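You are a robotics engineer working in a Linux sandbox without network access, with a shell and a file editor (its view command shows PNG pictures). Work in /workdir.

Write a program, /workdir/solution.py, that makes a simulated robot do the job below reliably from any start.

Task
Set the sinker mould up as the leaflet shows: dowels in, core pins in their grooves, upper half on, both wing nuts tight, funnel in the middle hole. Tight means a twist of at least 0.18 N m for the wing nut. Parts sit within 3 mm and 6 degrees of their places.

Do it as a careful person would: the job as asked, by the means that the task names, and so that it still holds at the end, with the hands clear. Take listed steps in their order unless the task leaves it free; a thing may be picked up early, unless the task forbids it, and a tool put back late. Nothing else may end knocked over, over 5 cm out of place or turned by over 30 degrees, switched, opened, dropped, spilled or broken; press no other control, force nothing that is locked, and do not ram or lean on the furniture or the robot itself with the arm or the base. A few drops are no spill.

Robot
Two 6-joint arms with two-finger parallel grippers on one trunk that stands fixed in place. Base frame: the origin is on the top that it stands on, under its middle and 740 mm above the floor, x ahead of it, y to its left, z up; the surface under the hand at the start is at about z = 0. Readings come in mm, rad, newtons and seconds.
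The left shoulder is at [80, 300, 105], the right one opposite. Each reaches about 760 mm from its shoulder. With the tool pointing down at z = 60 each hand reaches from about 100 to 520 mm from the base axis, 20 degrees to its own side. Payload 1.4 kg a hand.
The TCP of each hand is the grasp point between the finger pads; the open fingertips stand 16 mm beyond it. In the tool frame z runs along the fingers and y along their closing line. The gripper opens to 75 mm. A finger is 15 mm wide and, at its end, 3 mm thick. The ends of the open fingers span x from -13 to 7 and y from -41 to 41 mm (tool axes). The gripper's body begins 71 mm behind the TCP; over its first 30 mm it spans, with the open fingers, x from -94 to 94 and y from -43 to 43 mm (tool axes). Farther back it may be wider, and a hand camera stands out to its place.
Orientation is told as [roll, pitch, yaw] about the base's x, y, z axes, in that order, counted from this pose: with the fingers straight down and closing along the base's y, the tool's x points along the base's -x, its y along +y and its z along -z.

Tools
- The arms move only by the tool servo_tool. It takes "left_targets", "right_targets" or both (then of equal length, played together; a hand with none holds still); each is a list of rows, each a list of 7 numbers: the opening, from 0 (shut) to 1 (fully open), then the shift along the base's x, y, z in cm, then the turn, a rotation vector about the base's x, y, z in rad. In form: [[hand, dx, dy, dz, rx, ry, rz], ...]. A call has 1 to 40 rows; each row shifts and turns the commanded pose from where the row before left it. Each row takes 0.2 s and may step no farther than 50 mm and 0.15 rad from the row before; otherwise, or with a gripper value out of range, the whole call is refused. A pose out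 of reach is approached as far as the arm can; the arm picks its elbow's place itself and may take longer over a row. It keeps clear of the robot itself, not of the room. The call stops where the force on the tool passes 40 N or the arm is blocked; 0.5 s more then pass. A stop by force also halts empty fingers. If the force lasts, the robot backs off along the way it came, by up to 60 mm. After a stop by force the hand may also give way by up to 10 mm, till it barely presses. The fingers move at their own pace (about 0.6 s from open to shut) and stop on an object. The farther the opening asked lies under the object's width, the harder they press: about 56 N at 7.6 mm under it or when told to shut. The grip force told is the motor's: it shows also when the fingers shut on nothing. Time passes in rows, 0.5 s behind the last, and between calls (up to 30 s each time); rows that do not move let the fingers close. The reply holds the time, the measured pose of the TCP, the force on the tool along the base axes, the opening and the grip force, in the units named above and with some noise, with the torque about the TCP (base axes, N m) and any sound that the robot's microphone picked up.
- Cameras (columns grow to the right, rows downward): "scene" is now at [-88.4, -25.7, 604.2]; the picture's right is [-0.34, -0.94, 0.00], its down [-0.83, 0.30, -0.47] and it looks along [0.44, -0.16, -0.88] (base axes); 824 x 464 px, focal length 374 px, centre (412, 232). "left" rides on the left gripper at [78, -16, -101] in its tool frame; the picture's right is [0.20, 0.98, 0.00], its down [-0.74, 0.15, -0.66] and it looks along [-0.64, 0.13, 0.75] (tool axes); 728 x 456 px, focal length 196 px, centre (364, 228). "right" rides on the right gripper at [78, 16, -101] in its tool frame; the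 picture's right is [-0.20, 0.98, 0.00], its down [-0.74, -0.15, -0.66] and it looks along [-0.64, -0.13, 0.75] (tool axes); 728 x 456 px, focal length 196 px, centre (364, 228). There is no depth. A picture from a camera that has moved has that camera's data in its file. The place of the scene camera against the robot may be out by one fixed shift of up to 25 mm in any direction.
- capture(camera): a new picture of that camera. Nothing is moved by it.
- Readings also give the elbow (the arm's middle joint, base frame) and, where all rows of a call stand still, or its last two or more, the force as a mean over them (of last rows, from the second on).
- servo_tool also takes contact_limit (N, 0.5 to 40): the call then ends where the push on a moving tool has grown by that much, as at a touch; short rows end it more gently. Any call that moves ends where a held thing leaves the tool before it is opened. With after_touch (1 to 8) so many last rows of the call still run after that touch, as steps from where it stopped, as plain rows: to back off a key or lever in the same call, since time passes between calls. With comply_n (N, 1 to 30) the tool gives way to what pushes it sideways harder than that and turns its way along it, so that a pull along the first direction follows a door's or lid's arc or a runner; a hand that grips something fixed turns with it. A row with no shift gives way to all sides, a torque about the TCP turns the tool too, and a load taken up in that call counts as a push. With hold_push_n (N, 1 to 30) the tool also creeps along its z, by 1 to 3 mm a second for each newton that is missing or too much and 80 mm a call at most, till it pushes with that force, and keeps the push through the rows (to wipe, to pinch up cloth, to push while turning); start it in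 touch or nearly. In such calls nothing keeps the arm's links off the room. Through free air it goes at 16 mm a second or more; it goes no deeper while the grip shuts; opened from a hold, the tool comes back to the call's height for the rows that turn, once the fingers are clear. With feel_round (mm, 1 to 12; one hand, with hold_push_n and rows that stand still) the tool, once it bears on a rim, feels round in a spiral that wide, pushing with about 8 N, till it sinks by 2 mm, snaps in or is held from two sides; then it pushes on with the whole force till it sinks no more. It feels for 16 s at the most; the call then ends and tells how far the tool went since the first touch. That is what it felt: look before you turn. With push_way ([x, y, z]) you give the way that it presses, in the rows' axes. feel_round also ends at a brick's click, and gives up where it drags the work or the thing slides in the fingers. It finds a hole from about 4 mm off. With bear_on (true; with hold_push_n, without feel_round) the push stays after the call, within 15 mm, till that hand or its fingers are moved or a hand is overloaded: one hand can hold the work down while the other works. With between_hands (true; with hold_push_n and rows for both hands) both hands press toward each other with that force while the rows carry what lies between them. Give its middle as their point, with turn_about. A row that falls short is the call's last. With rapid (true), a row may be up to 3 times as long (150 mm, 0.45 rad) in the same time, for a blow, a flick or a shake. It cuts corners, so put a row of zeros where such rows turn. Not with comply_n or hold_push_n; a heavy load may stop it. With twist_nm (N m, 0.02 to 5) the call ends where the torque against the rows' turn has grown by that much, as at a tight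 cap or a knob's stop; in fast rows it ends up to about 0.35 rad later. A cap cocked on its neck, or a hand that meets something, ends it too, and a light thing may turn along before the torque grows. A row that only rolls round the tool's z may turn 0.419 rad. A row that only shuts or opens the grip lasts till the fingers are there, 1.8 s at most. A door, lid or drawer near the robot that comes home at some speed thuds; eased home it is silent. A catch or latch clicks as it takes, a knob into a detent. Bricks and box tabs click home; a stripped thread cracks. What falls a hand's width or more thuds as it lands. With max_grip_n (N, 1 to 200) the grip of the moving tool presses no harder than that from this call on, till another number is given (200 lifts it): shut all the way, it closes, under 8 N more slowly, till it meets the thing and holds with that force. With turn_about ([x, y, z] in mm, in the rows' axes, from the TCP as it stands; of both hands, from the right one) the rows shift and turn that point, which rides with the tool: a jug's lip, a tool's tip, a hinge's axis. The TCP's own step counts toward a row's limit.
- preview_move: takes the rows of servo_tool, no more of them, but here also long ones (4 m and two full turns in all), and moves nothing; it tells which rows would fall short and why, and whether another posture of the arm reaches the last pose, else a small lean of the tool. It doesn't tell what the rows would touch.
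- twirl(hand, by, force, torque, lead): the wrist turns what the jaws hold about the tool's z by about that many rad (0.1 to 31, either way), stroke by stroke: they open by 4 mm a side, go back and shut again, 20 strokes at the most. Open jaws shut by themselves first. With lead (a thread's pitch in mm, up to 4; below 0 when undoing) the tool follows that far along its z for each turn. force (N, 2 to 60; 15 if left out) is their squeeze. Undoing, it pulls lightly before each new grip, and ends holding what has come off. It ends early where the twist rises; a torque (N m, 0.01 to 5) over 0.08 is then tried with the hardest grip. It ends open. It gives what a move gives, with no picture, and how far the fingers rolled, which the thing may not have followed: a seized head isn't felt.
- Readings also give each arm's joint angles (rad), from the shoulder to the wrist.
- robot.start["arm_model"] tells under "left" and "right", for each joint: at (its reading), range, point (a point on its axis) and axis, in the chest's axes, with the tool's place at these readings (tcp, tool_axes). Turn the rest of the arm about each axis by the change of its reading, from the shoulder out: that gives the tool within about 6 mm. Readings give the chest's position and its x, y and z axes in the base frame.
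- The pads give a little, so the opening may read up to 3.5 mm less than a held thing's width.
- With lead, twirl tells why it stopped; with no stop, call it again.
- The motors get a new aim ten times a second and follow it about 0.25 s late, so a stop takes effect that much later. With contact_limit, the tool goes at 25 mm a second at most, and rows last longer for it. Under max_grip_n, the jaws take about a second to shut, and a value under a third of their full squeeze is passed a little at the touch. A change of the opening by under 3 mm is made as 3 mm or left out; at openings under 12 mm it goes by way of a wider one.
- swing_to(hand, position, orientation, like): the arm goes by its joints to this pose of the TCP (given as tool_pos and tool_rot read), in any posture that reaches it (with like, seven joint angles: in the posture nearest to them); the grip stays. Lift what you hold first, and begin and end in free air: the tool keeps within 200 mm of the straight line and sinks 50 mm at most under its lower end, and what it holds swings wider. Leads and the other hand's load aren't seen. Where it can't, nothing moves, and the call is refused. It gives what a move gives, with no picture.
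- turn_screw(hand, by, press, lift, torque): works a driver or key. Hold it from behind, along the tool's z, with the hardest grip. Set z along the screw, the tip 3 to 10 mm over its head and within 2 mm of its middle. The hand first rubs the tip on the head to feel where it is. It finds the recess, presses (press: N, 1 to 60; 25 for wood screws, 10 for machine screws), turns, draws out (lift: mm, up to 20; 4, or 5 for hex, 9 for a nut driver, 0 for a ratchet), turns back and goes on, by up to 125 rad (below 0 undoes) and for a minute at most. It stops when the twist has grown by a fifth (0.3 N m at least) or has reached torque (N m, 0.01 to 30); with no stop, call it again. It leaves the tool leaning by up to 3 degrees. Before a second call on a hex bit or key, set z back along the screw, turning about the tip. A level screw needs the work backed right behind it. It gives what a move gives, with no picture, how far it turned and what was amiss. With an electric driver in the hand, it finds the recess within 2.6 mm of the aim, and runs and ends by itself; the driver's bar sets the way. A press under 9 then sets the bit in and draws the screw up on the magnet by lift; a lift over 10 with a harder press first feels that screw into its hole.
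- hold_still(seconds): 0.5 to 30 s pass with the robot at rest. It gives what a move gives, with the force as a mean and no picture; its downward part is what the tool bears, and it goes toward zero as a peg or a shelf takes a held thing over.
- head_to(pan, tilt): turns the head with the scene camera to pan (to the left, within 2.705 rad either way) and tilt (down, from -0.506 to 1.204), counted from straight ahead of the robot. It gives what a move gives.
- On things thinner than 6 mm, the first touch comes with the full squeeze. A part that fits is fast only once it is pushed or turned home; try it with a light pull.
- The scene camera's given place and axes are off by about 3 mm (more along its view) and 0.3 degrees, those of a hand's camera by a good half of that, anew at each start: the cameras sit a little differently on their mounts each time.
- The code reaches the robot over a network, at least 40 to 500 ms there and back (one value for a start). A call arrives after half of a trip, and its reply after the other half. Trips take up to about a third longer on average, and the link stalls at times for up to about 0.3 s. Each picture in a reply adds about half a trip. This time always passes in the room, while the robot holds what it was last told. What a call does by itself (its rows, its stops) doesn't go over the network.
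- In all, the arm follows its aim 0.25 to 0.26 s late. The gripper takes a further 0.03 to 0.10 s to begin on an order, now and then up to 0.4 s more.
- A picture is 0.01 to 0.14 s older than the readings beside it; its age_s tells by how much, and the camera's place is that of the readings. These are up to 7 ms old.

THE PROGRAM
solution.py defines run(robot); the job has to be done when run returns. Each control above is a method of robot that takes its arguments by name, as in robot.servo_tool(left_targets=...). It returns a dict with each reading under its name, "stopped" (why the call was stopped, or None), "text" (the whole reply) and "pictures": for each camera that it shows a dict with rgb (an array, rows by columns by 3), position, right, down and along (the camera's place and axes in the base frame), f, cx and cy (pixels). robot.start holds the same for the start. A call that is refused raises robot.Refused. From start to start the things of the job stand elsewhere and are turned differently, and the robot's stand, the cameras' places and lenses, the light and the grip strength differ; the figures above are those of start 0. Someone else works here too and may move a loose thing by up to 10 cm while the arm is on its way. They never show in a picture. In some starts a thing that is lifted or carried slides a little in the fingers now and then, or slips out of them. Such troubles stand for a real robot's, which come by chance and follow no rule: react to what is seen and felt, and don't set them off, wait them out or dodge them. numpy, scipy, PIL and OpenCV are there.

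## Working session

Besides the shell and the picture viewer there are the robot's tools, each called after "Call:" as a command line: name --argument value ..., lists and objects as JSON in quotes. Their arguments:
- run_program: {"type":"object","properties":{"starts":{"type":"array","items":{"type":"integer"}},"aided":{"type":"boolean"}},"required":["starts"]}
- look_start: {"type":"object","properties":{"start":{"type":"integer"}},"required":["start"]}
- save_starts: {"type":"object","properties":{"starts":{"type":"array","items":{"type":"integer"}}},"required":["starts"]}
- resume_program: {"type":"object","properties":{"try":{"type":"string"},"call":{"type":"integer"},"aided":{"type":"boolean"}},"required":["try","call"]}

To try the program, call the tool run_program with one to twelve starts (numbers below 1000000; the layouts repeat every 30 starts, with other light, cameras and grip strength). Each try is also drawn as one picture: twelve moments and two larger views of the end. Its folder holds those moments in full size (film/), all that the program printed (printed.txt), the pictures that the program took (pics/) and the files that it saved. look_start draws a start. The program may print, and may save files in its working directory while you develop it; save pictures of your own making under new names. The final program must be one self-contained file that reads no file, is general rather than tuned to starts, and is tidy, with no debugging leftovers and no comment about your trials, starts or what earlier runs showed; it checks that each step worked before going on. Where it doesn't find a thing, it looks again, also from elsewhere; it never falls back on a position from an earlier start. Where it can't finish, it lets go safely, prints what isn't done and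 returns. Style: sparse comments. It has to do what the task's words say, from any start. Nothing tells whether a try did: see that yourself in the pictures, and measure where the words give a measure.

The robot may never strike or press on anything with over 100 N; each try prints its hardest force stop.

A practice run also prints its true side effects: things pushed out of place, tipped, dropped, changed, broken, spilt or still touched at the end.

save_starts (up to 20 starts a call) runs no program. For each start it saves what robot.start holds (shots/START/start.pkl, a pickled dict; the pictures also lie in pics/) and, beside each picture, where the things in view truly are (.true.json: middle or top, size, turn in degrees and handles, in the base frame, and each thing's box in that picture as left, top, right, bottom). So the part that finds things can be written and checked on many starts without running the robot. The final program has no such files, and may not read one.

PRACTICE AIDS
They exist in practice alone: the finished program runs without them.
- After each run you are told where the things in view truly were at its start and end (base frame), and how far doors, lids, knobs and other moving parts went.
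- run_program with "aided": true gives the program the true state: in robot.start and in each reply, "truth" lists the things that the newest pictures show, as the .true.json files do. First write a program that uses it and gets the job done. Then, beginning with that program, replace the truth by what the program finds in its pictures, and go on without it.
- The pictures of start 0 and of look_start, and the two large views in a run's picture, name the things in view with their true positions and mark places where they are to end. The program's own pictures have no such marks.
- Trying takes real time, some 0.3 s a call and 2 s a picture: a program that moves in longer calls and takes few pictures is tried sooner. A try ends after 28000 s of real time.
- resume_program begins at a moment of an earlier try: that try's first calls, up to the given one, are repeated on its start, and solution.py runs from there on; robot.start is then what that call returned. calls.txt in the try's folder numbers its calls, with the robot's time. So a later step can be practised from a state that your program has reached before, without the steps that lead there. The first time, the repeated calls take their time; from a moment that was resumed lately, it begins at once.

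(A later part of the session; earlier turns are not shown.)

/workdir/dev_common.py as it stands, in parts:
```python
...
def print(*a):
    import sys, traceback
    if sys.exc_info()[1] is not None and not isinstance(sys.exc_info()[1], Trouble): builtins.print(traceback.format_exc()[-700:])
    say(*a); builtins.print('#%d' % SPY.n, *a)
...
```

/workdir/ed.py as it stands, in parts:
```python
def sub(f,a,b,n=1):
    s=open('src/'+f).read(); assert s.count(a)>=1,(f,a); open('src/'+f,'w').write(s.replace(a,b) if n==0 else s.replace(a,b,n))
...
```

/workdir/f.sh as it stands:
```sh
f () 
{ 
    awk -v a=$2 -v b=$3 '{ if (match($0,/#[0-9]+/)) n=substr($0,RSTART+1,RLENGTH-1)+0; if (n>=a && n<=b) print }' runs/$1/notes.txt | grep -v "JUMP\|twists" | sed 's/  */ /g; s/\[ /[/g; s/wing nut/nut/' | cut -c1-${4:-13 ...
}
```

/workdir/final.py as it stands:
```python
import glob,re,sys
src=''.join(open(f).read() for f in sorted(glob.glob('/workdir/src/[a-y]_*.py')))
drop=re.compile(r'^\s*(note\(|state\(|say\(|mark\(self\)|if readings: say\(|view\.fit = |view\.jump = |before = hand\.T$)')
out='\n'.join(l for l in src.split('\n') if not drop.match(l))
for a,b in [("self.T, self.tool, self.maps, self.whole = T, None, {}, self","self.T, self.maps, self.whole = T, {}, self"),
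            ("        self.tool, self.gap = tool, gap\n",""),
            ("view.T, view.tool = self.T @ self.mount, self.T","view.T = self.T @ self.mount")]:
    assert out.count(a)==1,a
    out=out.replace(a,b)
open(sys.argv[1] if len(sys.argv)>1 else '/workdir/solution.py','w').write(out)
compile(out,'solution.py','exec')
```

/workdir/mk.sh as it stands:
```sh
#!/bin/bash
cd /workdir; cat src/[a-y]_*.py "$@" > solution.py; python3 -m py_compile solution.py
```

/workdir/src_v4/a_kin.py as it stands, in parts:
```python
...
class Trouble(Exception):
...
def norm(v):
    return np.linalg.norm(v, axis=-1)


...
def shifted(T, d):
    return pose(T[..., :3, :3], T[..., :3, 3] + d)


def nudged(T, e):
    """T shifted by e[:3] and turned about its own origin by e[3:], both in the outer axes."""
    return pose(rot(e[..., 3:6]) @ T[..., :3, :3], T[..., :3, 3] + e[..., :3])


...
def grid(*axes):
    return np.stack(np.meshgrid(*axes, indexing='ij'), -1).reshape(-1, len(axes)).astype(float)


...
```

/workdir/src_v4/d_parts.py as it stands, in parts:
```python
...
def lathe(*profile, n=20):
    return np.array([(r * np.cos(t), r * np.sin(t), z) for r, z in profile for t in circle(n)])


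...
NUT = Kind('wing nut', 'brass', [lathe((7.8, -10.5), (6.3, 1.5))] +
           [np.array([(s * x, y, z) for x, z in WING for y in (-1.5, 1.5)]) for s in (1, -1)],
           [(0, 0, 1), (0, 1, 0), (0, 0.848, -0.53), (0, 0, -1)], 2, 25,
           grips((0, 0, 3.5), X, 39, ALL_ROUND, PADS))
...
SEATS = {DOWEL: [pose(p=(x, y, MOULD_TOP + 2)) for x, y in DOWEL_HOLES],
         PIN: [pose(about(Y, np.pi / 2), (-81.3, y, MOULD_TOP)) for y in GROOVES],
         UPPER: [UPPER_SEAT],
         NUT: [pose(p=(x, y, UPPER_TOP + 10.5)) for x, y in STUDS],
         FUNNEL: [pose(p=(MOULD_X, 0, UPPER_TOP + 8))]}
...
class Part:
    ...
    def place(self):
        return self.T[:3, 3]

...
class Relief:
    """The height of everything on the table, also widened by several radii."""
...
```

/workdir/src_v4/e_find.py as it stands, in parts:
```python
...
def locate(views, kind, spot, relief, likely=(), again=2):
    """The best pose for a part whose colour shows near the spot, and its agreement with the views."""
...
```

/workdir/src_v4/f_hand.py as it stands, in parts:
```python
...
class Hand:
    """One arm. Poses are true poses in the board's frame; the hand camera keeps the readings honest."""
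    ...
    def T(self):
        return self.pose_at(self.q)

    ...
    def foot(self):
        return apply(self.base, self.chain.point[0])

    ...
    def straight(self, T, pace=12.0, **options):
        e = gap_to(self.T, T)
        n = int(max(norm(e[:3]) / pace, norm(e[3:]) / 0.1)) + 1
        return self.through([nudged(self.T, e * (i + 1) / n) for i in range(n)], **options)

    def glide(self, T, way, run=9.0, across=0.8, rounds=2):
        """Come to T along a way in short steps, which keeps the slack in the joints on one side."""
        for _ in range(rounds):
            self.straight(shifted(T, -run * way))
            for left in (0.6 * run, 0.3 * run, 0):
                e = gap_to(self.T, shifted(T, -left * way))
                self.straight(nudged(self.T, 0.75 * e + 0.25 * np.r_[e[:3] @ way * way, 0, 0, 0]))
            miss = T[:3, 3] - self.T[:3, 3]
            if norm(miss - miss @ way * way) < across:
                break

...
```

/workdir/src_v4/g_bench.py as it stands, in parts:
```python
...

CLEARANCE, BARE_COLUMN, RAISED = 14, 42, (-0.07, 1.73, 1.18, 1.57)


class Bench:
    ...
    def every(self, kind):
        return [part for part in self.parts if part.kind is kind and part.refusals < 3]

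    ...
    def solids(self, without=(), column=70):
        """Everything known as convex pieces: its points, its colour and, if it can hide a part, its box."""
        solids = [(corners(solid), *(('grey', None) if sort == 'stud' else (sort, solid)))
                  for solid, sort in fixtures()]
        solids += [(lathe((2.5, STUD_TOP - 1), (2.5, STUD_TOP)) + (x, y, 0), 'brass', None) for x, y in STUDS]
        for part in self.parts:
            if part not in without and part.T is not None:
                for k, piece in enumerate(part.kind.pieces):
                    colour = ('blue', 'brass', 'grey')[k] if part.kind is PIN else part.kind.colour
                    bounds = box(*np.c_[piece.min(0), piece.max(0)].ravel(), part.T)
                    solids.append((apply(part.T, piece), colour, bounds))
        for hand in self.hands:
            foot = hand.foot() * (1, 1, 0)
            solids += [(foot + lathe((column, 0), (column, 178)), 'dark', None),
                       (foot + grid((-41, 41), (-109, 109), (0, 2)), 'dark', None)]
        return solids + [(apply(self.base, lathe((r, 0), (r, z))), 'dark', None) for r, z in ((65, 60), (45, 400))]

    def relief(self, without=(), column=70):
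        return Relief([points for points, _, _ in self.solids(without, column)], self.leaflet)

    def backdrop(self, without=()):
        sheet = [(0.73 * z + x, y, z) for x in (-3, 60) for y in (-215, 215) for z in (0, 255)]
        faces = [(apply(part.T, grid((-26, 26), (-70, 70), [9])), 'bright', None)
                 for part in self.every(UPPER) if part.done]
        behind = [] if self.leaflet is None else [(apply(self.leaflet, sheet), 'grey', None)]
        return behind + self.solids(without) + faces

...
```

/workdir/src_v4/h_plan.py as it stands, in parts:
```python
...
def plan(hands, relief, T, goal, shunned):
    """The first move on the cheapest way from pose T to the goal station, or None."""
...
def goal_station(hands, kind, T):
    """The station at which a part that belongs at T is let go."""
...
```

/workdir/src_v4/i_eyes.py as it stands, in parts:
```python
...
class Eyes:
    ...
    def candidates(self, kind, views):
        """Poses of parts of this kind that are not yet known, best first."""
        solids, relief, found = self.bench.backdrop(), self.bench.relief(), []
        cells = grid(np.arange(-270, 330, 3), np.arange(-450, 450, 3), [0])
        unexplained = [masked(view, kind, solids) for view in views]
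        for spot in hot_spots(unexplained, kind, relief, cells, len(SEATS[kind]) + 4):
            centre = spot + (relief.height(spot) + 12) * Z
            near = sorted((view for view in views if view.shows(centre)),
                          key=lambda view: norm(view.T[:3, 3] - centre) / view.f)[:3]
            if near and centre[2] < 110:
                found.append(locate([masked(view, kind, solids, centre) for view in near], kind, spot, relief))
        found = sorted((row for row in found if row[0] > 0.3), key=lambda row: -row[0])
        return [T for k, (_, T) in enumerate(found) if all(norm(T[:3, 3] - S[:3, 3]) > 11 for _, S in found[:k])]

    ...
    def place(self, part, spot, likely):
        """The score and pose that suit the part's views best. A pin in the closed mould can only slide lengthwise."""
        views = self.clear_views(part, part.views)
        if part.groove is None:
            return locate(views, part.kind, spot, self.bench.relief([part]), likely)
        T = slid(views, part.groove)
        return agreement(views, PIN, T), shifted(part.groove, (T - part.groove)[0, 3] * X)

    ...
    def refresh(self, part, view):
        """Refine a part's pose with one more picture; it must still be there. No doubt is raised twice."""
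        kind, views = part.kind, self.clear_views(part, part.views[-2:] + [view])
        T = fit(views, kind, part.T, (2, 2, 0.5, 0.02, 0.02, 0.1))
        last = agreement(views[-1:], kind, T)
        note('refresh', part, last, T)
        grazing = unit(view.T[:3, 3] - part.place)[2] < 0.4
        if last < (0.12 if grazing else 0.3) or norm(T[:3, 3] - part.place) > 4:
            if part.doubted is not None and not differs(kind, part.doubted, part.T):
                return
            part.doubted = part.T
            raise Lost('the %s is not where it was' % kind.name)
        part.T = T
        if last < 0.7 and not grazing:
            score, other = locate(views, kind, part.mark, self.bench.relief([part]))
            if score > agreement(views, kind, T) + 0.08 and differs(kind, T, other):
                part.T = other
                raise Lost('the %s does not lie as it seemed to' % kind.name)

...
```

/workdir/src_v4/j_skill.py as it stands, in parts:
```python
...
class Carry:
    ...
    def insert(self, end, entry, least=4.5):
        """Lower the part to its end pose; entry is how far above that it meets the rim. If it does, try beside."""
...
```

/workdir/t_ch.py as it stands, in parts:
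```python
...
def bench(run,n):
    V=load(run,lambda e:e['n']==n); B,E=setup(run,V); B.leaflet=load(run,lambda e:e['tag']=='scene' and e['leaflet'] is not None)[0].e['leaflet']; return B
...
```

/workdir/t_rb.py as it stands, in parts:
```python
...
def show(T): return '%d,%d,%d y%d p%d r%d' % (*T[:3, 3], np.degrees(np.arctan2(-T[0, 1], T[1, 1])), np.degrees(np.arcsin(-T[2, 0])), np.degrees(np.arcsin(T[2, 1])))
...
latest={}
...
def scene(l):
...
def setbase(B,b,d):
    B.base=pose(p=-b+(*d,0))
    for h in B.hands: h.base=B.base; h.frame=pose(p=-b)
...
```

```bash
cd /workdir; cat ed.py; python3 - <<'EOF'
import sys; sys.path.insert(0,'/workdir')
from ed import *
sub('g_bench.py','''    def relief(self, without=(), column=70):
        return Relief([points for points, _, _ in self.solids(without, column)], self.leaflet)
''','''    def ground(self, without=()):
        """What a part may rest on."""
        return Relief([points for points, _, _ in self.solids(without, BARE_COLUMN)], self.leaflet)

    def relief(self, without=(), column=70):
        """What a hand has to keep clear of."""
        feet = [hand.foot() * (1, 1, 0) + FOOT * (1, 1, FOOT_TOP) for hand in self.hands]
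        return Relief([points for points, _, _ in self.solids(without, column)] + feet, self.leaflet)
''')
sub('g_bench.py','''            solids += [(foot + lathe((column, 0), (column, 178)), 'dark', None),
                       (foot + grid((-41, 41), (-109, 109), (0, 2)), 'dark', None)]
''','''            solids += [(foot + shape, 'dark', None) for shape in (lathe((column, 0), (column, 178)), FOOT * (1, 1, 2))]
''')
sub('g_bench.py','''CLEARANCE, BARE_COLUMN, RAISED = 14, 42, (-0.07, 1.73, 1.18, 1.57)
''','''CLEARANCE, BARE_COLUMN, RAISED = 14, 42, (-0.07, 1.73, 1.18, 1.57)
FOOT, FOOT_TOP = grid((-41, 41), (-109, 109), (0, 1)), 57
''')
sub('i_eyes.py','solids, relief, found = self.bench.backdrop(), self.bench.relief(), []','solids, relief, found = self.bench.backdrop(), self.bench.ground(), []')
sub('i_eyes.py','return locate(views, part.kind, spot, self.bench.relief([part]), likely)','return locate(views, part.kind, spot, self.bench.ground([part]), likely)')
sub('i_eyes.py','score, other = locate(views, kind, part.mark, self.bench.relief([part]))','score, other = locate(views, kind, part.mark, self.bench.ground([part]))')
EOF
diff -r src src_v4; (python3 t_18.py 1 > o1.txt 2>&1 &  python3 t_18.py 0 > o0.txt 2>&1; wait); cat o1.txt o0.txt
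```

```text
def sub(f,a,b,n=1):
    s=open('src/'+f).read(); assert s.count(a)>=1,(f,a); open('src/'+f,'w').write(s.replace(a,b) if n==0 else s.replace(a,b,n))
def between(f,a,b,new):
    s=open('src/'+f).read(); i=s.index(a); j=s.index(b,i) if b else len(s); open('src/'+f,'w').write(s[:i]+new+s[j:])
diff -r src/g_bench.py src_v4/g_bench.py
6d5
< FOOT, FOOT_TOP = grid((-41, 41), (-109, 109), (0, 1)), 57
118c117,118
<             solids += [(foot + shape, 'dark', None) for shape in (lathe((column, 0), (column, 178)), FOOT * (1, 1, 2))]
---
>             solids += [(foot + lathe((column, 0), (column, 178)), 'dark', None),
>                        (foot + grid((-41, 41), (-109, 109), (0, 2)), 'dark', None)]
121,124d120
<     def ground(self, without=()):
<         """What a part may rest on."""
<         return Relief([points for points, _, _ in self.solids(without, BARE_COLUMN)], self.leaflet)
< 
126,128c122
<         """What a hand has to keep clear of."""
<         feet = [hand.foot() * (1, 1, 0) + FOOT * (1, 1, FOOT_TOP) for hand in self.hands]
<         return Relief([points for points, _, _ in self.solids(without, column)] + feet, self.leaflet)
---
>         return Relief([points for points, _, _ in self.solids(without, column)], self.leaflet)
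diff -r src/i_eyes.py src_v4/i_eyes.py
48c48
<         solids, relief, found = self.bench.backdrop(), self.bench.ground(), []
---
>         solids, relief, found = self.bench.backdrop(), self.bench.relief(), []
68c68
<             return locate(views, part.kind, spot, self.bench.ground([part]), likely)
---
>             return locate(views, part.kind, spot, self.bench.relief([part]), likely)
105c105
<             score, other = locate(views, kind, part.mark, self.bench.ground([part]))
---
>             score, other = locate(views, kind, part.mark, self.bench.relief([part]))
1 27.0 l32.0 -164,-195,29 y3 p-14 r-11 > [100. 110.] (5s) || 22.6 l16.0 -169,-189,26 y0 p0 r-12 > [100. 110.] (5s)
3 22.2 l32.0 -161,-264,22 y-143 p30 r10 > [-40. 340.] (4s) || 21.1 l26.0 -154,-260,30 y-83 p30 r10 > [ 70. 100.] (4s)
17 21.7 l32.0 -148,-271,26 y-104 p30 r0 > [-30. 340.] (3s) || 20.8 l32.0 -148,-273,27 y-104 p30 r0 > [-30. 340.] (3s)
18 21.0 r12.0 -182,-113,23 y119 p0 r12 > [ 130. -340.] (5s) || 21.0 r12.0 -182,-113,23 y119 p0 r12 > [ 130. -340.] (5s)
18 12.8 r39 -43,-307,17 y63 p-22 r0 > [  50. -240.] (3s) || 12.8 r39 -43,-307,17 y63 p-22 r0 > [  50. -240.] (3s)
(0, 0) NONE || 13.4 l12 -161,-173,33 y-105 p37 r0 > [10. 40.] (7s)
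(3, 9) NONE || 17.7 r12 -159,-180,31 y-15 p-29 r0 > [-80. 150.] (7s)
(-3, -9) NONE || 12.4 r12 -160,-179,30 y0 p-7 r0 > [-76.  68.] (9s)
(0, 0) NONE || 29.8 r14.0 -165,-181,24 y90 p0 r12 > [10. 40.] (9s)
(3, 9) NONE || NONE
(-3, -9) NONE || 29.7 r24.0 -168,-188,25 y0 p0 r-12 > [-80. 150.] (9s)
(0, 0) NONE || NONE
(3, 9) NONE || NONE
(-3, -9) NONE || 37.9 r12.0 -171,-191,26 y-41 p-14 r-11 > [ 70. 240.] (11s)
```

```bash
cd /workdir; python3 - <<'EOF'
import sys; sys.path.insert(0,'/workdir')
from ed import *
sub('f_hand.py','''    def glide(self, T, way, run=9.0, across=0.8, rounds=2):
        """Come to T along a way in short steps, which keeps the slack in the joints on one side."""
        for _ in range(rounds):
            self.straight(shifted(T, -run * way))
''','''    def step(self, T):
        """A short move that has to arrive. If it doesn't, the push is taken back before it builds up."""
        self.straight(T)
        short = (T - self.T)[:3, 3]
        say('#%d' % SPY.n, 'LAG', self.side[0], short.round(1), '%.1f' % norm(short), self.force.round(1)) if norm(short) > 5 else None
        if norm(short) > 12:
            self.straight(shifted(self.T, -short))
            raise Trouble('the %s hand is held up' % self.side)

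    def glide(self, T, way, run=9.0, across=0.8, rounds=2):
        """Come to T along a way in short steps, which keeps the slack in the joints on one side."""
        for _ in range(rounds):
            self.step(shifted(T, -run * way))
''')
sub('f_hand.py','''                self.straight(nudged(self.T, 0.75 * e''','''                self.step(nudged(self.T, 0.75 * e''')
EOF
cat > t_l1.py <<'EOF'
exec(open('t_rb.py').read().rsplit('if __name__',1)[0])
Hand.clears=lambda s,p,o:True
latest[18]='049_start348'
def both(B,p,seat):
    o=[]
    for col in (70,42):
        t0=time.time(); m=plan(B.hands,B.relief([p],col),p.T,goal_station(B.hands,p.kind,seat),())
        o.append('NONE' if m is None else '%.1f %s%s %s > %s (%ds)'%(m.cost,m.hand.side[0],m.width,show(m.start@m.grip),m.end[:2,3].round(),time.time()-t0))
    return ' || '.join(o)
for l in map(int,sys.argv[1:]):
    B,b=scene(l)
    for p in B.every(NUT):
        setbase(B,b,(0,0))
        if norm((p.place-B.hands[0].foot())[:2])<150:
            print(l,p.place.round(1),p.T[:3,:3].round(2).tolist())
            for d in [(0,0),(3,0),(6,0),(3,5),(3,-5),(-3,0)]:
                setbase(B,b,d); print(l,d,both(B,p,SEATS[NUT][1]),flush=True)
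EOF
(python3 t_l1.py 1 18 20 > o1.txt 2>&1 &  python3 t_l1.py 3 17 > o0.txt 2>&1; wait); cat o1.txt o0.txt
```

```text
1 [-164.  -195.7    7.8] [[0.51, -0.15, -0.85], [-0.81, 0.24, -0.53], [0.29, 0.96, 0.01]]
1 (0, 0) 27.0 l32.0 -164,-195,29 y3 p-14 r-11 > [100. 110.] (5s) || 22.6 l16.0 -169,-189,26 y0 p0 r-12 > [100. 110.] (5s)
1 (3, 0) 27.0 l32.0 -164,-195,29 y3 p-14 r-11 > [100. 110.] (5s) || 22.8 l16.0 -169,-189,26 y0 p0 r-12 > [100. 110.] (5s)
1 (6, 0) 27.8 l32.0 -164,-195,29 y3 p-14 r-11 > [130. 340.] (5s) || 23.6 l34.0 -156,-195,24 y-173 p30 r10 > [ 50. 240.] (5s)
1 (3, 5) 27.1 l32.0 -164,-195,29 y3 p-14 r-11 > [100. 110.] (5s) || 22.9 l16.0 -169,-189,26 y0 p0 r-12 > [100. 110.] (5s)
1 (3, -5) 25.4 l30.0 -161,-195,28 y15 p0 r-12 > [130. 340.] (5s) || 23.4 l28.0 -158,-195,28 y-158 p29 r10 > [130. 340.] (5s)
1 (-3, 0) 27.1 l32.0 -164,-195,29 y3 p-14 r-11 > [100. 120.] (5s) || 22.6 l16.0 -169,-189,26 y0 p0 r-12 > [100. 120.] (5s)
18 [-168.8 -121.8    7.7] [[-0.96, 0.26, -0.09], [-0.09, 0.01, 1.0], [0.26, 0.96, 0.01]]
18 (0, 0) 21.0 r12.0 -182,-113,23 y119 p0 r12 > [ 130. -340.] (5s) || 21.0 r12.0 -182,-113,23 y119 p0 r12 > [ 130. -340.] (5s)
18 (3, 0) 21.6 r12.0 -182,-113,23 y119 p0 r12 > [ 130. -340.] (5s) || 21.4 l12.0 -187,-110,24 y-48 p15 r-11 > [ 50. 240.] (5s)
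18 (6, 0) 21.7 l16.0 -168,-122,29 y-33 p15 r-11 > [ 50. 240.] (5s) || 21.7 l16.0 -168,-122,29 y-33 p15 r-11 > [ 50. 240.] (6s)
18 (3, 5) 22.4 l14.0 -191,-111,22 y-33 p15 r-11 > [ 50. 240.] (5s) || 22.0 l12.0 -187,-110,24 y-48 p15 r-11 > [ 50. 240.] (5s)
18 (3, -5) 21.1 r12.0 -182,-113,23 y119 p0 r12 > [ 130. -340.] (5s) || 21.1 r12.0 -182,-113,23 y119 p0 r12 > [ 130. -340.] (5s)
18 (-3, 0) 21.0 r12.0 -183,-113,21 y119 p0 r12 > [ 130. -340.] (5s) || 21.0 r12.0 -183,-113,21 y119 p0 r12 > [ 130. -340.] (5s)
3 [-157.2 -267.8   10.7] [[-0.86, -0.48, -0.16], [0.06, -0.4, 0.91], [-0.5, 0.78, 0.37]]
3 (0, 0) 22.2 l32.0 -161,-264,22 y-143 p30 r10 > [-40. 340.] (5s) || 21.1 l26.0 -154,-260,30 y-83 p30 r10 > [ 70. 100.] (5s)
3 (3, 0) 22.2 l32.0 -161,-264,22 y-143 p30 r10 > [-30. 340.] (5s) || 21.2 l26.0 -154,-260,30 y-83 p30 r10 > [ 80. 120.] (5s)
3 (6, 0) 22.8 l32.0 -160,-264,21 y-143 p30 r10 > [-30. 340.] (5s) || 21.2 l26.0 -154,-260,30 y-83 p30 r10 > [ 80. 120.] (5s)
3 (3, 5) 22.7 l24.0 -152,-263,32 y-75 p30 r0 > [ 70. 100.] (4s) || 21.1 l26.0 -154,-260,30 y-83 p30 r10 > [ 70. 100.] (4s)
3 (3, -5) 22.2 l32.0 -161,-264,22 y-143 p30 r10 > [-30. 340.] (5s) || 21.1 l26.0 -154,-260,30 y-83 p30 r10 > [ 80. 120.] (5s)
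3 (-3, 0) 22.2 l32.0 -161,-264,22 y-143 p30 r10 > [-40. 340.] (4s) || 21.1 l26.0 -154,-260,30 y-83 p30 r10 > [ 70. 100.] (4s)
17 [-153.3 -278.9    7.8] [[0.82, -0.03, 0.57], [0.57, -0.01, -0.82], [0.03, 1.0, 0.0]]
17 (0, 0) 21.7 l32.0 -148,-271,26 y-104 p30 r0 > [-30. 340.] (3s) || 20.8 l32.0 -148,-273,27 y-104 p30 r0 > [-30. 340.] (3s)
17 (3, 0) 19.4 r26.0 -141,-281,25 y-75 p0 r-12 > [ 100. -340.] (5s) || 20.8 l32.0 -148,-273,27 y-104 p30 r0 > [-30. 340.] (3s)
17 (6, 0) 19.9 r32.0 -146,-277,26 y71 p-15 r11 > [ 100. -340.] (5s) || 20.8 l32.0 -148,-273,27 y-104 p30 r0 > [-30. 340.] (3s)
17 (3, 5) 19.6 r30.0 -146,-280,26 y75 p0 r12 > [ 100. -340.] (5s) || 20.8 l32.0 -148,-273,27 y-104 p30 r0 > [-30. 340.] (3s)
17 (3, -5) 21.0 l32.0 -148,-273,27 y-104 p30 r0 > [-30. 340.] (3s) || 20.7 l32.0 -148,-273,27 y-104 p30 r0 > [-30. 340.] (3s)
17 (-3, 0) 21.0 l32.0 -148,-273,27 y-104 p30 r0 > [-40. 340.] (3s) || 20.7 l32.0 -148,-273,27 y-104 p30 r0 > [-40. 340.] (3s)
```

```bash
cd /workdir; ./mk.sh dev_common.py
```

```text
(no output)
```

Call:
run_program --starts '[391,301,361,348,363,377]' --aided true

```text
start 391: the program ran to its end; ended at 1618 s after 926 calls; force stops 0; side effects: none; picture: runs/060_start391/film.png
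truly, at the start (base frame, mm): core pin middle [217.0, 210.0, 28.0], turned -90.0 degrees; core pin middle [217.0, 160.0, 28.0], turned -90.0 degrees; core pin middle [332.0, 210.0, 28.0], turned -90.0 degrees; core pin middle [332.0, 160.0, 28.0], turned -90.0 degrees; steel dowel middle [398.0, -280.0, 14.0], turned -172.0 degrees; steel dowel middle [295.0, -134.0, 28.0], turned -177.0 degrees; upper mould half middle [355.0, 0.0, 30.0], turned -90.0 degrees; pouring funnel middle [271.0, -214.0, 33.0], turned -64.0 degrees; wing nut middle [419.0, -249.0, 22.0], turned 171.0 degrees; wing nut middle [126.0, -195.0, 8.0], turned -57.0 degrees; mould leaflet middle [565.0, 9.0, 133.0], turned -92.0 degrees; casting board middle [290.0, 0.0, 14.0], turned -90.0 degrees; sinker mould middle [216.0, 0.0, 49.0], turned -90.0 degrees
truly, at the end (base frame, mm): core pin middle [209.0, 17.0, 52.0], turned -91.0 degrees; core pin middle [209.0, -49.0, 52.0], turned -91.0 degrees; core pin middle [209.0, 49.0, 52.0], turned -90.0 degrees; core pin middle [209.0, -16.0, 52.0], turned -91.0 degrees; steel dowel middle [214.0, 68.0, 54.0], turned -175.0 degrees; upper mould half middle [230.0, -1.0, 61.0], turned -90.0 degrees; pouring funnel middle [230.0, 0.0, 78.0], turned -125.0 degrees; wing nut middle [230.0, 85.0, 81.0], turned 113.0 degrees; wing nut middle [230.0, -85.0, 81.0], turned -139.0 degrees
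#58 Setback: the dowel is not where it was.
#110 Setback: the dowel is not where it was.
#402 Setback: the fingers closed to 0 mm on the wing nut.
#420 Setback: no free way for the left hand.
#926 The mould is set up.

start 301: the program ran to its end; ended at 1635 s after 825 calls; force stops 0; side effects: none; picture: runs/060_start301/film.png
truly, at the start (base frame, mm): core pin middle [217.0, 210.0, 28.0], turned -90.0 degrees; core pin middle [217.0, 160.0, 28.0], turned -90.0 degrees; core pin middle [332.0, 210.0, 28.0], turned -90.0 degrees; core pin middle [332.0, 160.0, 28.0], turned -90.0 degrees; steel dowel middle [398.0, -280.0, 14.0], turned -172.0 degrees; steel dowel middle [295.0, -134.0, 28.0], turned -177.0 degrees; upper mould half middle [355.0, 0.0, 30.0], turned -90.0 degrees; pouring funnel middle [271.0, -214.0, 33.0], turned -64.0 degrees; wing nut middle [419.0, -249.0, 22.0], turned 171.0 degrees; wing nut middle [126.0, -195.0, 8.0], turned -57.0 degrees; mould leaflet middle [565.0, 9.0, 133.0], turned -92.0 degrees; casting board middle [290.0, 0.0, 14.0], turned -90.0 degrees; sinker mould middle [216.0, 0.0, 49.0], turned -90.0 degrees
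truly, at the end (base frame, mm): core pin middle [209.0, 17.0, 52.0], turned -91.0 degrees; core pin middle [209.0, -50.0, 52.0], turned -90.0 degrees; core pin middle [207.0, 49.0, 52.0], turned -90.0 degrees; core pin middle [209.0, -16.0, 52.0], turned -91.0 degrees; steel dowel middle [214.0, 68.0, 54.0], turned 180.0 degrees; upper mould half middle [230.0, -1.0, 61.0], turned -90.0 degrees; pouring funnel middle [230.0, 0.0, 78.0], turned -90.0 degrees; wing nut middle [230.0, 85.0, 81.0], turned 109.0 degrees; wing nut middle [230.0, -85.0, 81.0], turned 40.0 degrees
#85 Setback: the dowel is not where it was.
#368 Setback: the left hand is held up.
#776 Setback: the right hand was stopped: stopped in row 4 (right hand): the held thing left the tool; the commanded pose is now the measured one.
#825 The mould is set up.

start 361: the program ran to its end; ended at 1565 s after 1057 calls; force stops 0; side effects: none; picture: runs/060_start361/film.png
truly, at the start (base frame, mm): core pin middle [217.0, 210.0, 28.0], turned -90.0 degrees; core pin middle [217.0, 160.0, 28.0], turned -90.0 degrees; core pin middle [332.0, 210.0, 28.0], turned -90.0 degrees; core pin middle [332.0, 160.0, 28.0], turned -90.0 degrees; steel dowel middle [398.0, -280.0, 14.0], turned -172.0 degrees; steel dowel middle [295.0, -134.0, 28.0], turned -177.0 degrees; upper mould half middle [355.0, 0.0, 30.0], turned -90.0 degrees; pouring funnel middle [271.0, -214.0, 33.0], turned -64.0 degrees; wing nut middle [419.0, -249.0, 22.0], turned 171.0 degrees; wing nut middle [126.0, -195.0, 8.0], turned -57.0 degrees; mould leaflet middle [565.0, 9.0, 133.0], turned -92.0 degrees; casting board middle [290.0, 0.0, 14.0], turned -90.0 degrees; sinker mould middle [216.0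, 0.0, 49.0], turned -90.0 degrees
truly, at the end (base frame, mm): core pin middle [209.0, 17.0, 52.0], turned -91.0 degrees; core pin middle [209.0, -49.0, 52.0], turned -91.0 degrees; core pin middle [208.0, 49.0, 52.0], turned -89.0 degrees; core pin middle [209.0, -16.0, 52.0], turned -90.0 degrees; steel dowel middle [214.0, 68.0, 54.0], turned -56.0 degrees; upper mould half middle [230.0, 0.0, 61.0], turned -90.0 degrees; pouring funnel middle [230.0, 0.0, 78.0], turned -130.0 degrees; wing nut middle [230.0, 85.0, 81.0], turned 115.0 degrees; wing nut middle [230.0, -85.0, 81.0], turned 44.0 degrees
#333 Setback: the fingers closed to 0 mm on the wing nut.
#361 Setback: the wing nut slipped out of the fingers.
#389 Setback: the fingers closed to 0 mm on the wing nut.
#428 Setback: the fingers closed to 0 mm on the wing nut.
#762 Setback: the fingers closed to 0 mm on the wing nut.
#777 Setback: the fingers closed to 0 mm on the wing nut.
#1057 The mould is set up.

start 348: the program ran to its end; ended at 1316 s after 897 calls; force stops 0; side effects: none; picture: runs/060_start348/film.png
truly, at the start (base frame, mm): core pin middle [217.0, 160.0, 28.0], turned -90.0 degrees; core pin middle [217.0, 110.0, 28.0], turned -90.0 degrees; core pin middle [332.0, 160.0, 28.0], turned -90.0 degrees; core pin middle [332.0, 110.0, 28.0], turned -90.0 degrees; steel dowel middle [127.0, -229.0, 14.0], turned 23.0 degrees; steel dowel middle [388.0, -312.0, 28.0], turned 65.0 degrees; upper mould half middle [355.0, -50.0, 30.0], turned -90.0 degrees; pouring funnel middle [433.0, -213.0, 33.0], turned -136.0 degrees; wing nut middle [244.0, -363.0, 8.0], turned 154.0 degrees; wing nut middle [121.0, -172.0, 8.0], turned -174.0 degrees; casting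 board middle [290.0, -50.0, 14.0], turned -90.0 degrees; mould leaflet middle [577.0, -53.0, 133.0], turned -90.0 degrees; sinker mould middle [216.0, -50.0, 49.0], turned -90.0 degrees
truly, at the end (base frame, mm): core pin middle [209.0, -34.0, 52.0], turned -90.0 degrees; core pin middle [208.0, -100.0, 52.0], turned -90.0 degrees; core pin middle [209.0, -1.0, 52.0], turned -90.0 degrees; core pin middle [209.0, -67.0, 52.0], turned -90.0 degrees; steel dowel middle [246.0, -118.0, 54.0], turned 135.0 degrees; steel dowel middle [214.0, 18.0, 54.0], turned 49.0 degrees; upper mould half middle [229.0, -50.0, 61.0], turned -90.0 degrees; pouring funnel middle [229.0, -51.0, 78.0], turned 101.0 degrees; wing nut middle [230.0, 35.0, 81.0], turned -133.0 degrees; wing nut middle [230.0, -135.0, 81.0], turned 32.0 degrees
#897 The mould is set up.

start 363: the program ran to its end; ended at 1434 s after 821 calls; force stops 0; side effects: none; picture: runs/060_start363/film.png
truly, at the start (base frame, mm): core pin middle [267.0, 260.0, 28.0], turned -90.0 degrees; core pin middle [267.0, 210.0, 28.0], turned -90.0 degrees; core pin middle [382.0, 260.0, 28.0], turned -90.0 degrees; core pin middle [382.0, 210.0, 28.0], turned -90.0 degrees; steel dowel middle [373.0, -245.0, 14.0], turned 123.0 degrees; steel dowel middle [461.0, -137.0, 28.0], turned 157.0 degrees; upper mould half middle [405.0, 50.0, 30.0], turned -90.0 degrees; pouring funnel middle [484.0, 14.0, 33.0], turned 164.0 degrees; wing nut middle [172.0, -104.0, 9.0], turned 4.0 degrees; wing nut middle [183.0, -218.0, 11.0], turned 176.0 degrees; casting board middle [340.0, 50.0, 14.0], turned -90.0 degrees; sinker mould middle [266.0, 50.0, 49.0], turned -90.0 degrees; mould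 leaflet middle [632.0, 61.0, 133.0], turned -90.0 degrees
truly, at the end (base frame, mm): core pin middle [259.0, 67.0, 52.0], turned -90.0 degrees; core pin middle [258.0, 1.0, 52.0], turned -90.0 degrees; core pin middle [259.0, 100.0, 52.0], turned -90.0 degrees; core pin middle [259.0, 34.0, 52.0], turned -90.0 degrees; steel dowel middle [264.0, 118.0, 54.0], turned 73.0 degrees; steel dowel middle [295.0, -18.0, 54.0], turned -167.0 degrees; upper mould half middle [279.0, 51.0, 61.0], turned -90.0 degrees; pouring funnel middle [279.0, 51.0, 78.0], turned 17.0 degrees; wing nut middle [280.0, -35.0, 81.0], turned -145.0 degrees; wing nut middle [280.0, 135.0, 81.0], turned 119.0 degrees
#313 Setback: the fingers closed to 0 mm on the wing nut.
#821 The mould is set up.

start 377: the program ran to its end; ended at 1272 s after 829 calls; force stops 0; side effects: none; picture: runs/060_start377/film.png
truly, at the start (base frame, mm): core pin middle [267.0, 260.0, 28.0], turned -90.0 degrees; core pin middle [267.0, 210.0, 28.0], turned -90.0 degrees; core pin middle [382.0, 260.0, 28.0], turned -90.0 degrees; core pin middle [382.0, 210.0, 28.0], turned -90.0 degrees; steel dowel middle [469.0, -22.0, 28.0], turned -25.0 degrees; steel dowel middle [171.0, -135.0, 14.0], turned 131.0 degrees; upper mould half middle [405.0, 50.0, 30.0], turned -90.0 degrees; pouring funnel middle [266.0, -249.0, 14.0], turned 5.0 degrees; wing nut middle [461.0, -84.0, 22.0], turned 104.0 degrees; wing nut middle [187.0, -229.0, 8.0], turned 33.0 degrees; casting board middle [340.0, 50.0, 14.0], turned -90.0 degrees; sinker mould middle [266.0, 50.0, 49.0], turned -90.0 degrees; mould leaflet middle [614.0, 22.0, 133.0], turned -88.0 degrees
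truly, at the end (base frame, mm): core pin middle [258.0, 67.0, 52.0], turned -91.0 degrees; core pin middle [258.0, 1.0, 52.0], turned -90.0 degrees; core pin middle [258.0, 100.0, 52.0], turned -90.0 degrees; core pin middle [258.0, 34.0, 52.0], turned -91.0 degrees; steel dowel middle [264.0, 118.0, 54.0], turned -4.0 degrees; steel dowel middle [296.0, -18.0, 54.0], turned -175.0 degrees; upper mould half middle [279.0, 51.0, 61.0], turned -90.0 degrees; pouring funnel middle [279.0, 51.0, 78.0], turned -120.0 degrees; wing nut middle [280.0, -35.0, 81.0], turned -148.0 degrees; wing nut middle [280.0, 135.0, 81.0], turned 120.0 degrees
#829 The mould is set up.
```

```bash
cd /workdir; for r in runs/060_*; do echo $r; grep LAG $r/notes.txt | sed 's/  */ /g; s/\[ /[/g' | awk '{print}' | head -14; done; . ./f.sh; echo; f 060_start301 345 420 170
```

```text
runs/060_start301
#367 LAG l [1.3 -0.6 12.1] 12.2 [-5.2 -0.8 -0.9]
runs/060_start348
#303 LAG l [0.7 -0.1 5.3] 5.3 [2.4 -4.1 0.6]
#439 LAG l [1.9 3.3 8.5] 9.3 [-3.8 -0.6 0.1]
runs/060_start361
#476 LAG l [0. 0.7 -6.3] 6.4 [0.3 -2.7 0.7]
#540 LAG l [-0.5 3.9 10.5] 11.2 [-2.9 -1.7 0.3]
#546 LAG l [-0.6 3.6 10.1] 10.8 [0.4 -0.1 -1.6]
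#824 LAG r [1.2 -2.2 9.7] 10.1 [0.7 0.5 -0.8]
#830 LAG r [1.7 -2.4 9. ] 9.5 [0.3 -0.4 -1.5]
runs/060_start363
#578 LAG l [2.4 0.1 5.9] 6.4 [1.8 0.5 -1.8]
runs/060_start377
#104 LAG l [-0.9 -1.2 10.5] 10.6 [-1. 0.7 -1.3]
#126 LAG l [1.3 -2.4 5. ] 5.7 [-1.2 3.2 -2.7]
#595 LAG r [2.4 0.5 7.9] 8.3 [-5.8 0.6 -0.1]
#601 LAG r [-0.1 -1.5 7.9] 8.1 [-2. 0.2 0. ]
runs/060_start391
#392 LAG l [-1. -1.1 9.6] 9.7 [-0.4 7. -2. ]
#397 LAG l [0.9 -2.5 10.1] 10.4 [-1.6 5.2 -1.4]
#473 LAG l [0.1 0.9 11.4] 11.4 [-1.3 0. -0.4]
#506 LAG l [1.2 5. 9.6] 10.9 [-4.3 -3.6 0.3]
#707 LAG r [2.3 1. 8.3] 8.6 [-1.6 -1.1 -1. ]

#345 brought nut 0.00 [128. 338.9 30.3] t90 | err [-0. 4.9 -0.7] t103
#350 laid l [1. -0. -0. -0.1 -0.1 -0. ] F [0.4 -0.1 0.8] M [-0.01 -0.01 -0.02] gap 11.6
#351 laid nut 0.00 [130.8 339.7 8.9] t90 | err [-0.2 4.7 -1.1] t103
#355 examine nut 0.87 [132.4 332.1 7.8] t89 | err [0.4 -0.9 -0.2] t90
#357 examine nut 0.85 [132.6 333.6 5.3] t91 | err [0.6 0.6 -2.7] t90
PLAN nut 15.6 left 39 129,334,17 y-21 p0 r0 -> 128,343,17 y-60 p0 r0 False
#359 refresh nut 0.83 [132.8 333.3 5.7] t91 | err [0.8 0.3 -2.3] t90
#366 at grip 1.5 miss [-0.7 -1.8 0.2] shift [-0.5 0. 1.4] roll -14
#367 LAG l [1.3 -0.6 12.1] 12.2 [-5.2 -0.8 -0.9]
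Setback: the left hand is held up.
#372 examine nut 0.87 [132.3 333.2 7.8] t91 | err [0.3 0.2 -0.2] t90
#374 examine nut 0.87 [132.4 333. 7.7] t89 | err [0.4 0. -0.3] t90
PLAN nut 17.5 left 39 125,335,17 y-20 p30 r0 -> -56,37,92 y60 p-39 r0 False
#376 refresh nut 0.85 [132.3 333. 7.3] t89 | err [0.3 0. -0.7] t90
#383 at grip 1.5 miss [0.8 -0.6 -3.3] shift [-0.1 -0.2 -0.5] roll -15
#384 shut 39 l [3.8 -0.6 -1. 0.1 -1. -0.1] F [-1. 0.2 3.1] M [-0.07 0.1 0.02] gap 38.3
#387 lifted nut 0.00 [128.8 333.9 15.6] t88 | err [-4.2 0.9 -0.4] t89 [3.24 -0. 13.56]
#389 brought nut 0.00 [-56.8 35.9 103.7] t21 | err [-0.8 -1.1 1.7] t21
#394 laid l [-0.2 -1.5 2.4 -0.2 0.3 -0.1] F [1.3 0.9 1.9] M [0.16 0.03 -0.04] gap 38.3
#395 laid nut 0.00 [-60.2 30.6 85.1] t20 | err [-1.2 -1.4 2.1] t20
#399 examine nut 0.82 [-56.7 37.1 80.5] t0 | err [0.3 0.1 -0.5] t0
#401 examine nut 0.87 [-56.7 36.8 80.6] t0 | err [0.3 -0.2 -0.4] t0
PLAN nut 6.0 right 39 -56,36,91 y54 p0 r0 -> -60,-85,105 y-14 p0 r0 True
#404 refresh nut 0.85 [-56.8 36.8 80.7] t1 | err [0.2 -0.2 -0.3] t0
#410 at grip 7.0 miss [0.1 1.1 0.3] shift [0. -0.2 -0.1] roll 1
#411 shut 39 r [0.2 -0.1 0.1 0.1 -0. 0.1] F [-0.8 -1. 0. ] M [0. -0.02 -0.01] gap 38.3
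#414 lifted nut 0.00 [-57.4 37.2 98.9] t2 | err [-0.4 0.2 0.9] t0 [-0.09 -0. 10.32]
#416 brought nut 0.00 [-62.1 -83.9 111.6] t1 | err [-0.1 0.1 0.6] t1
```

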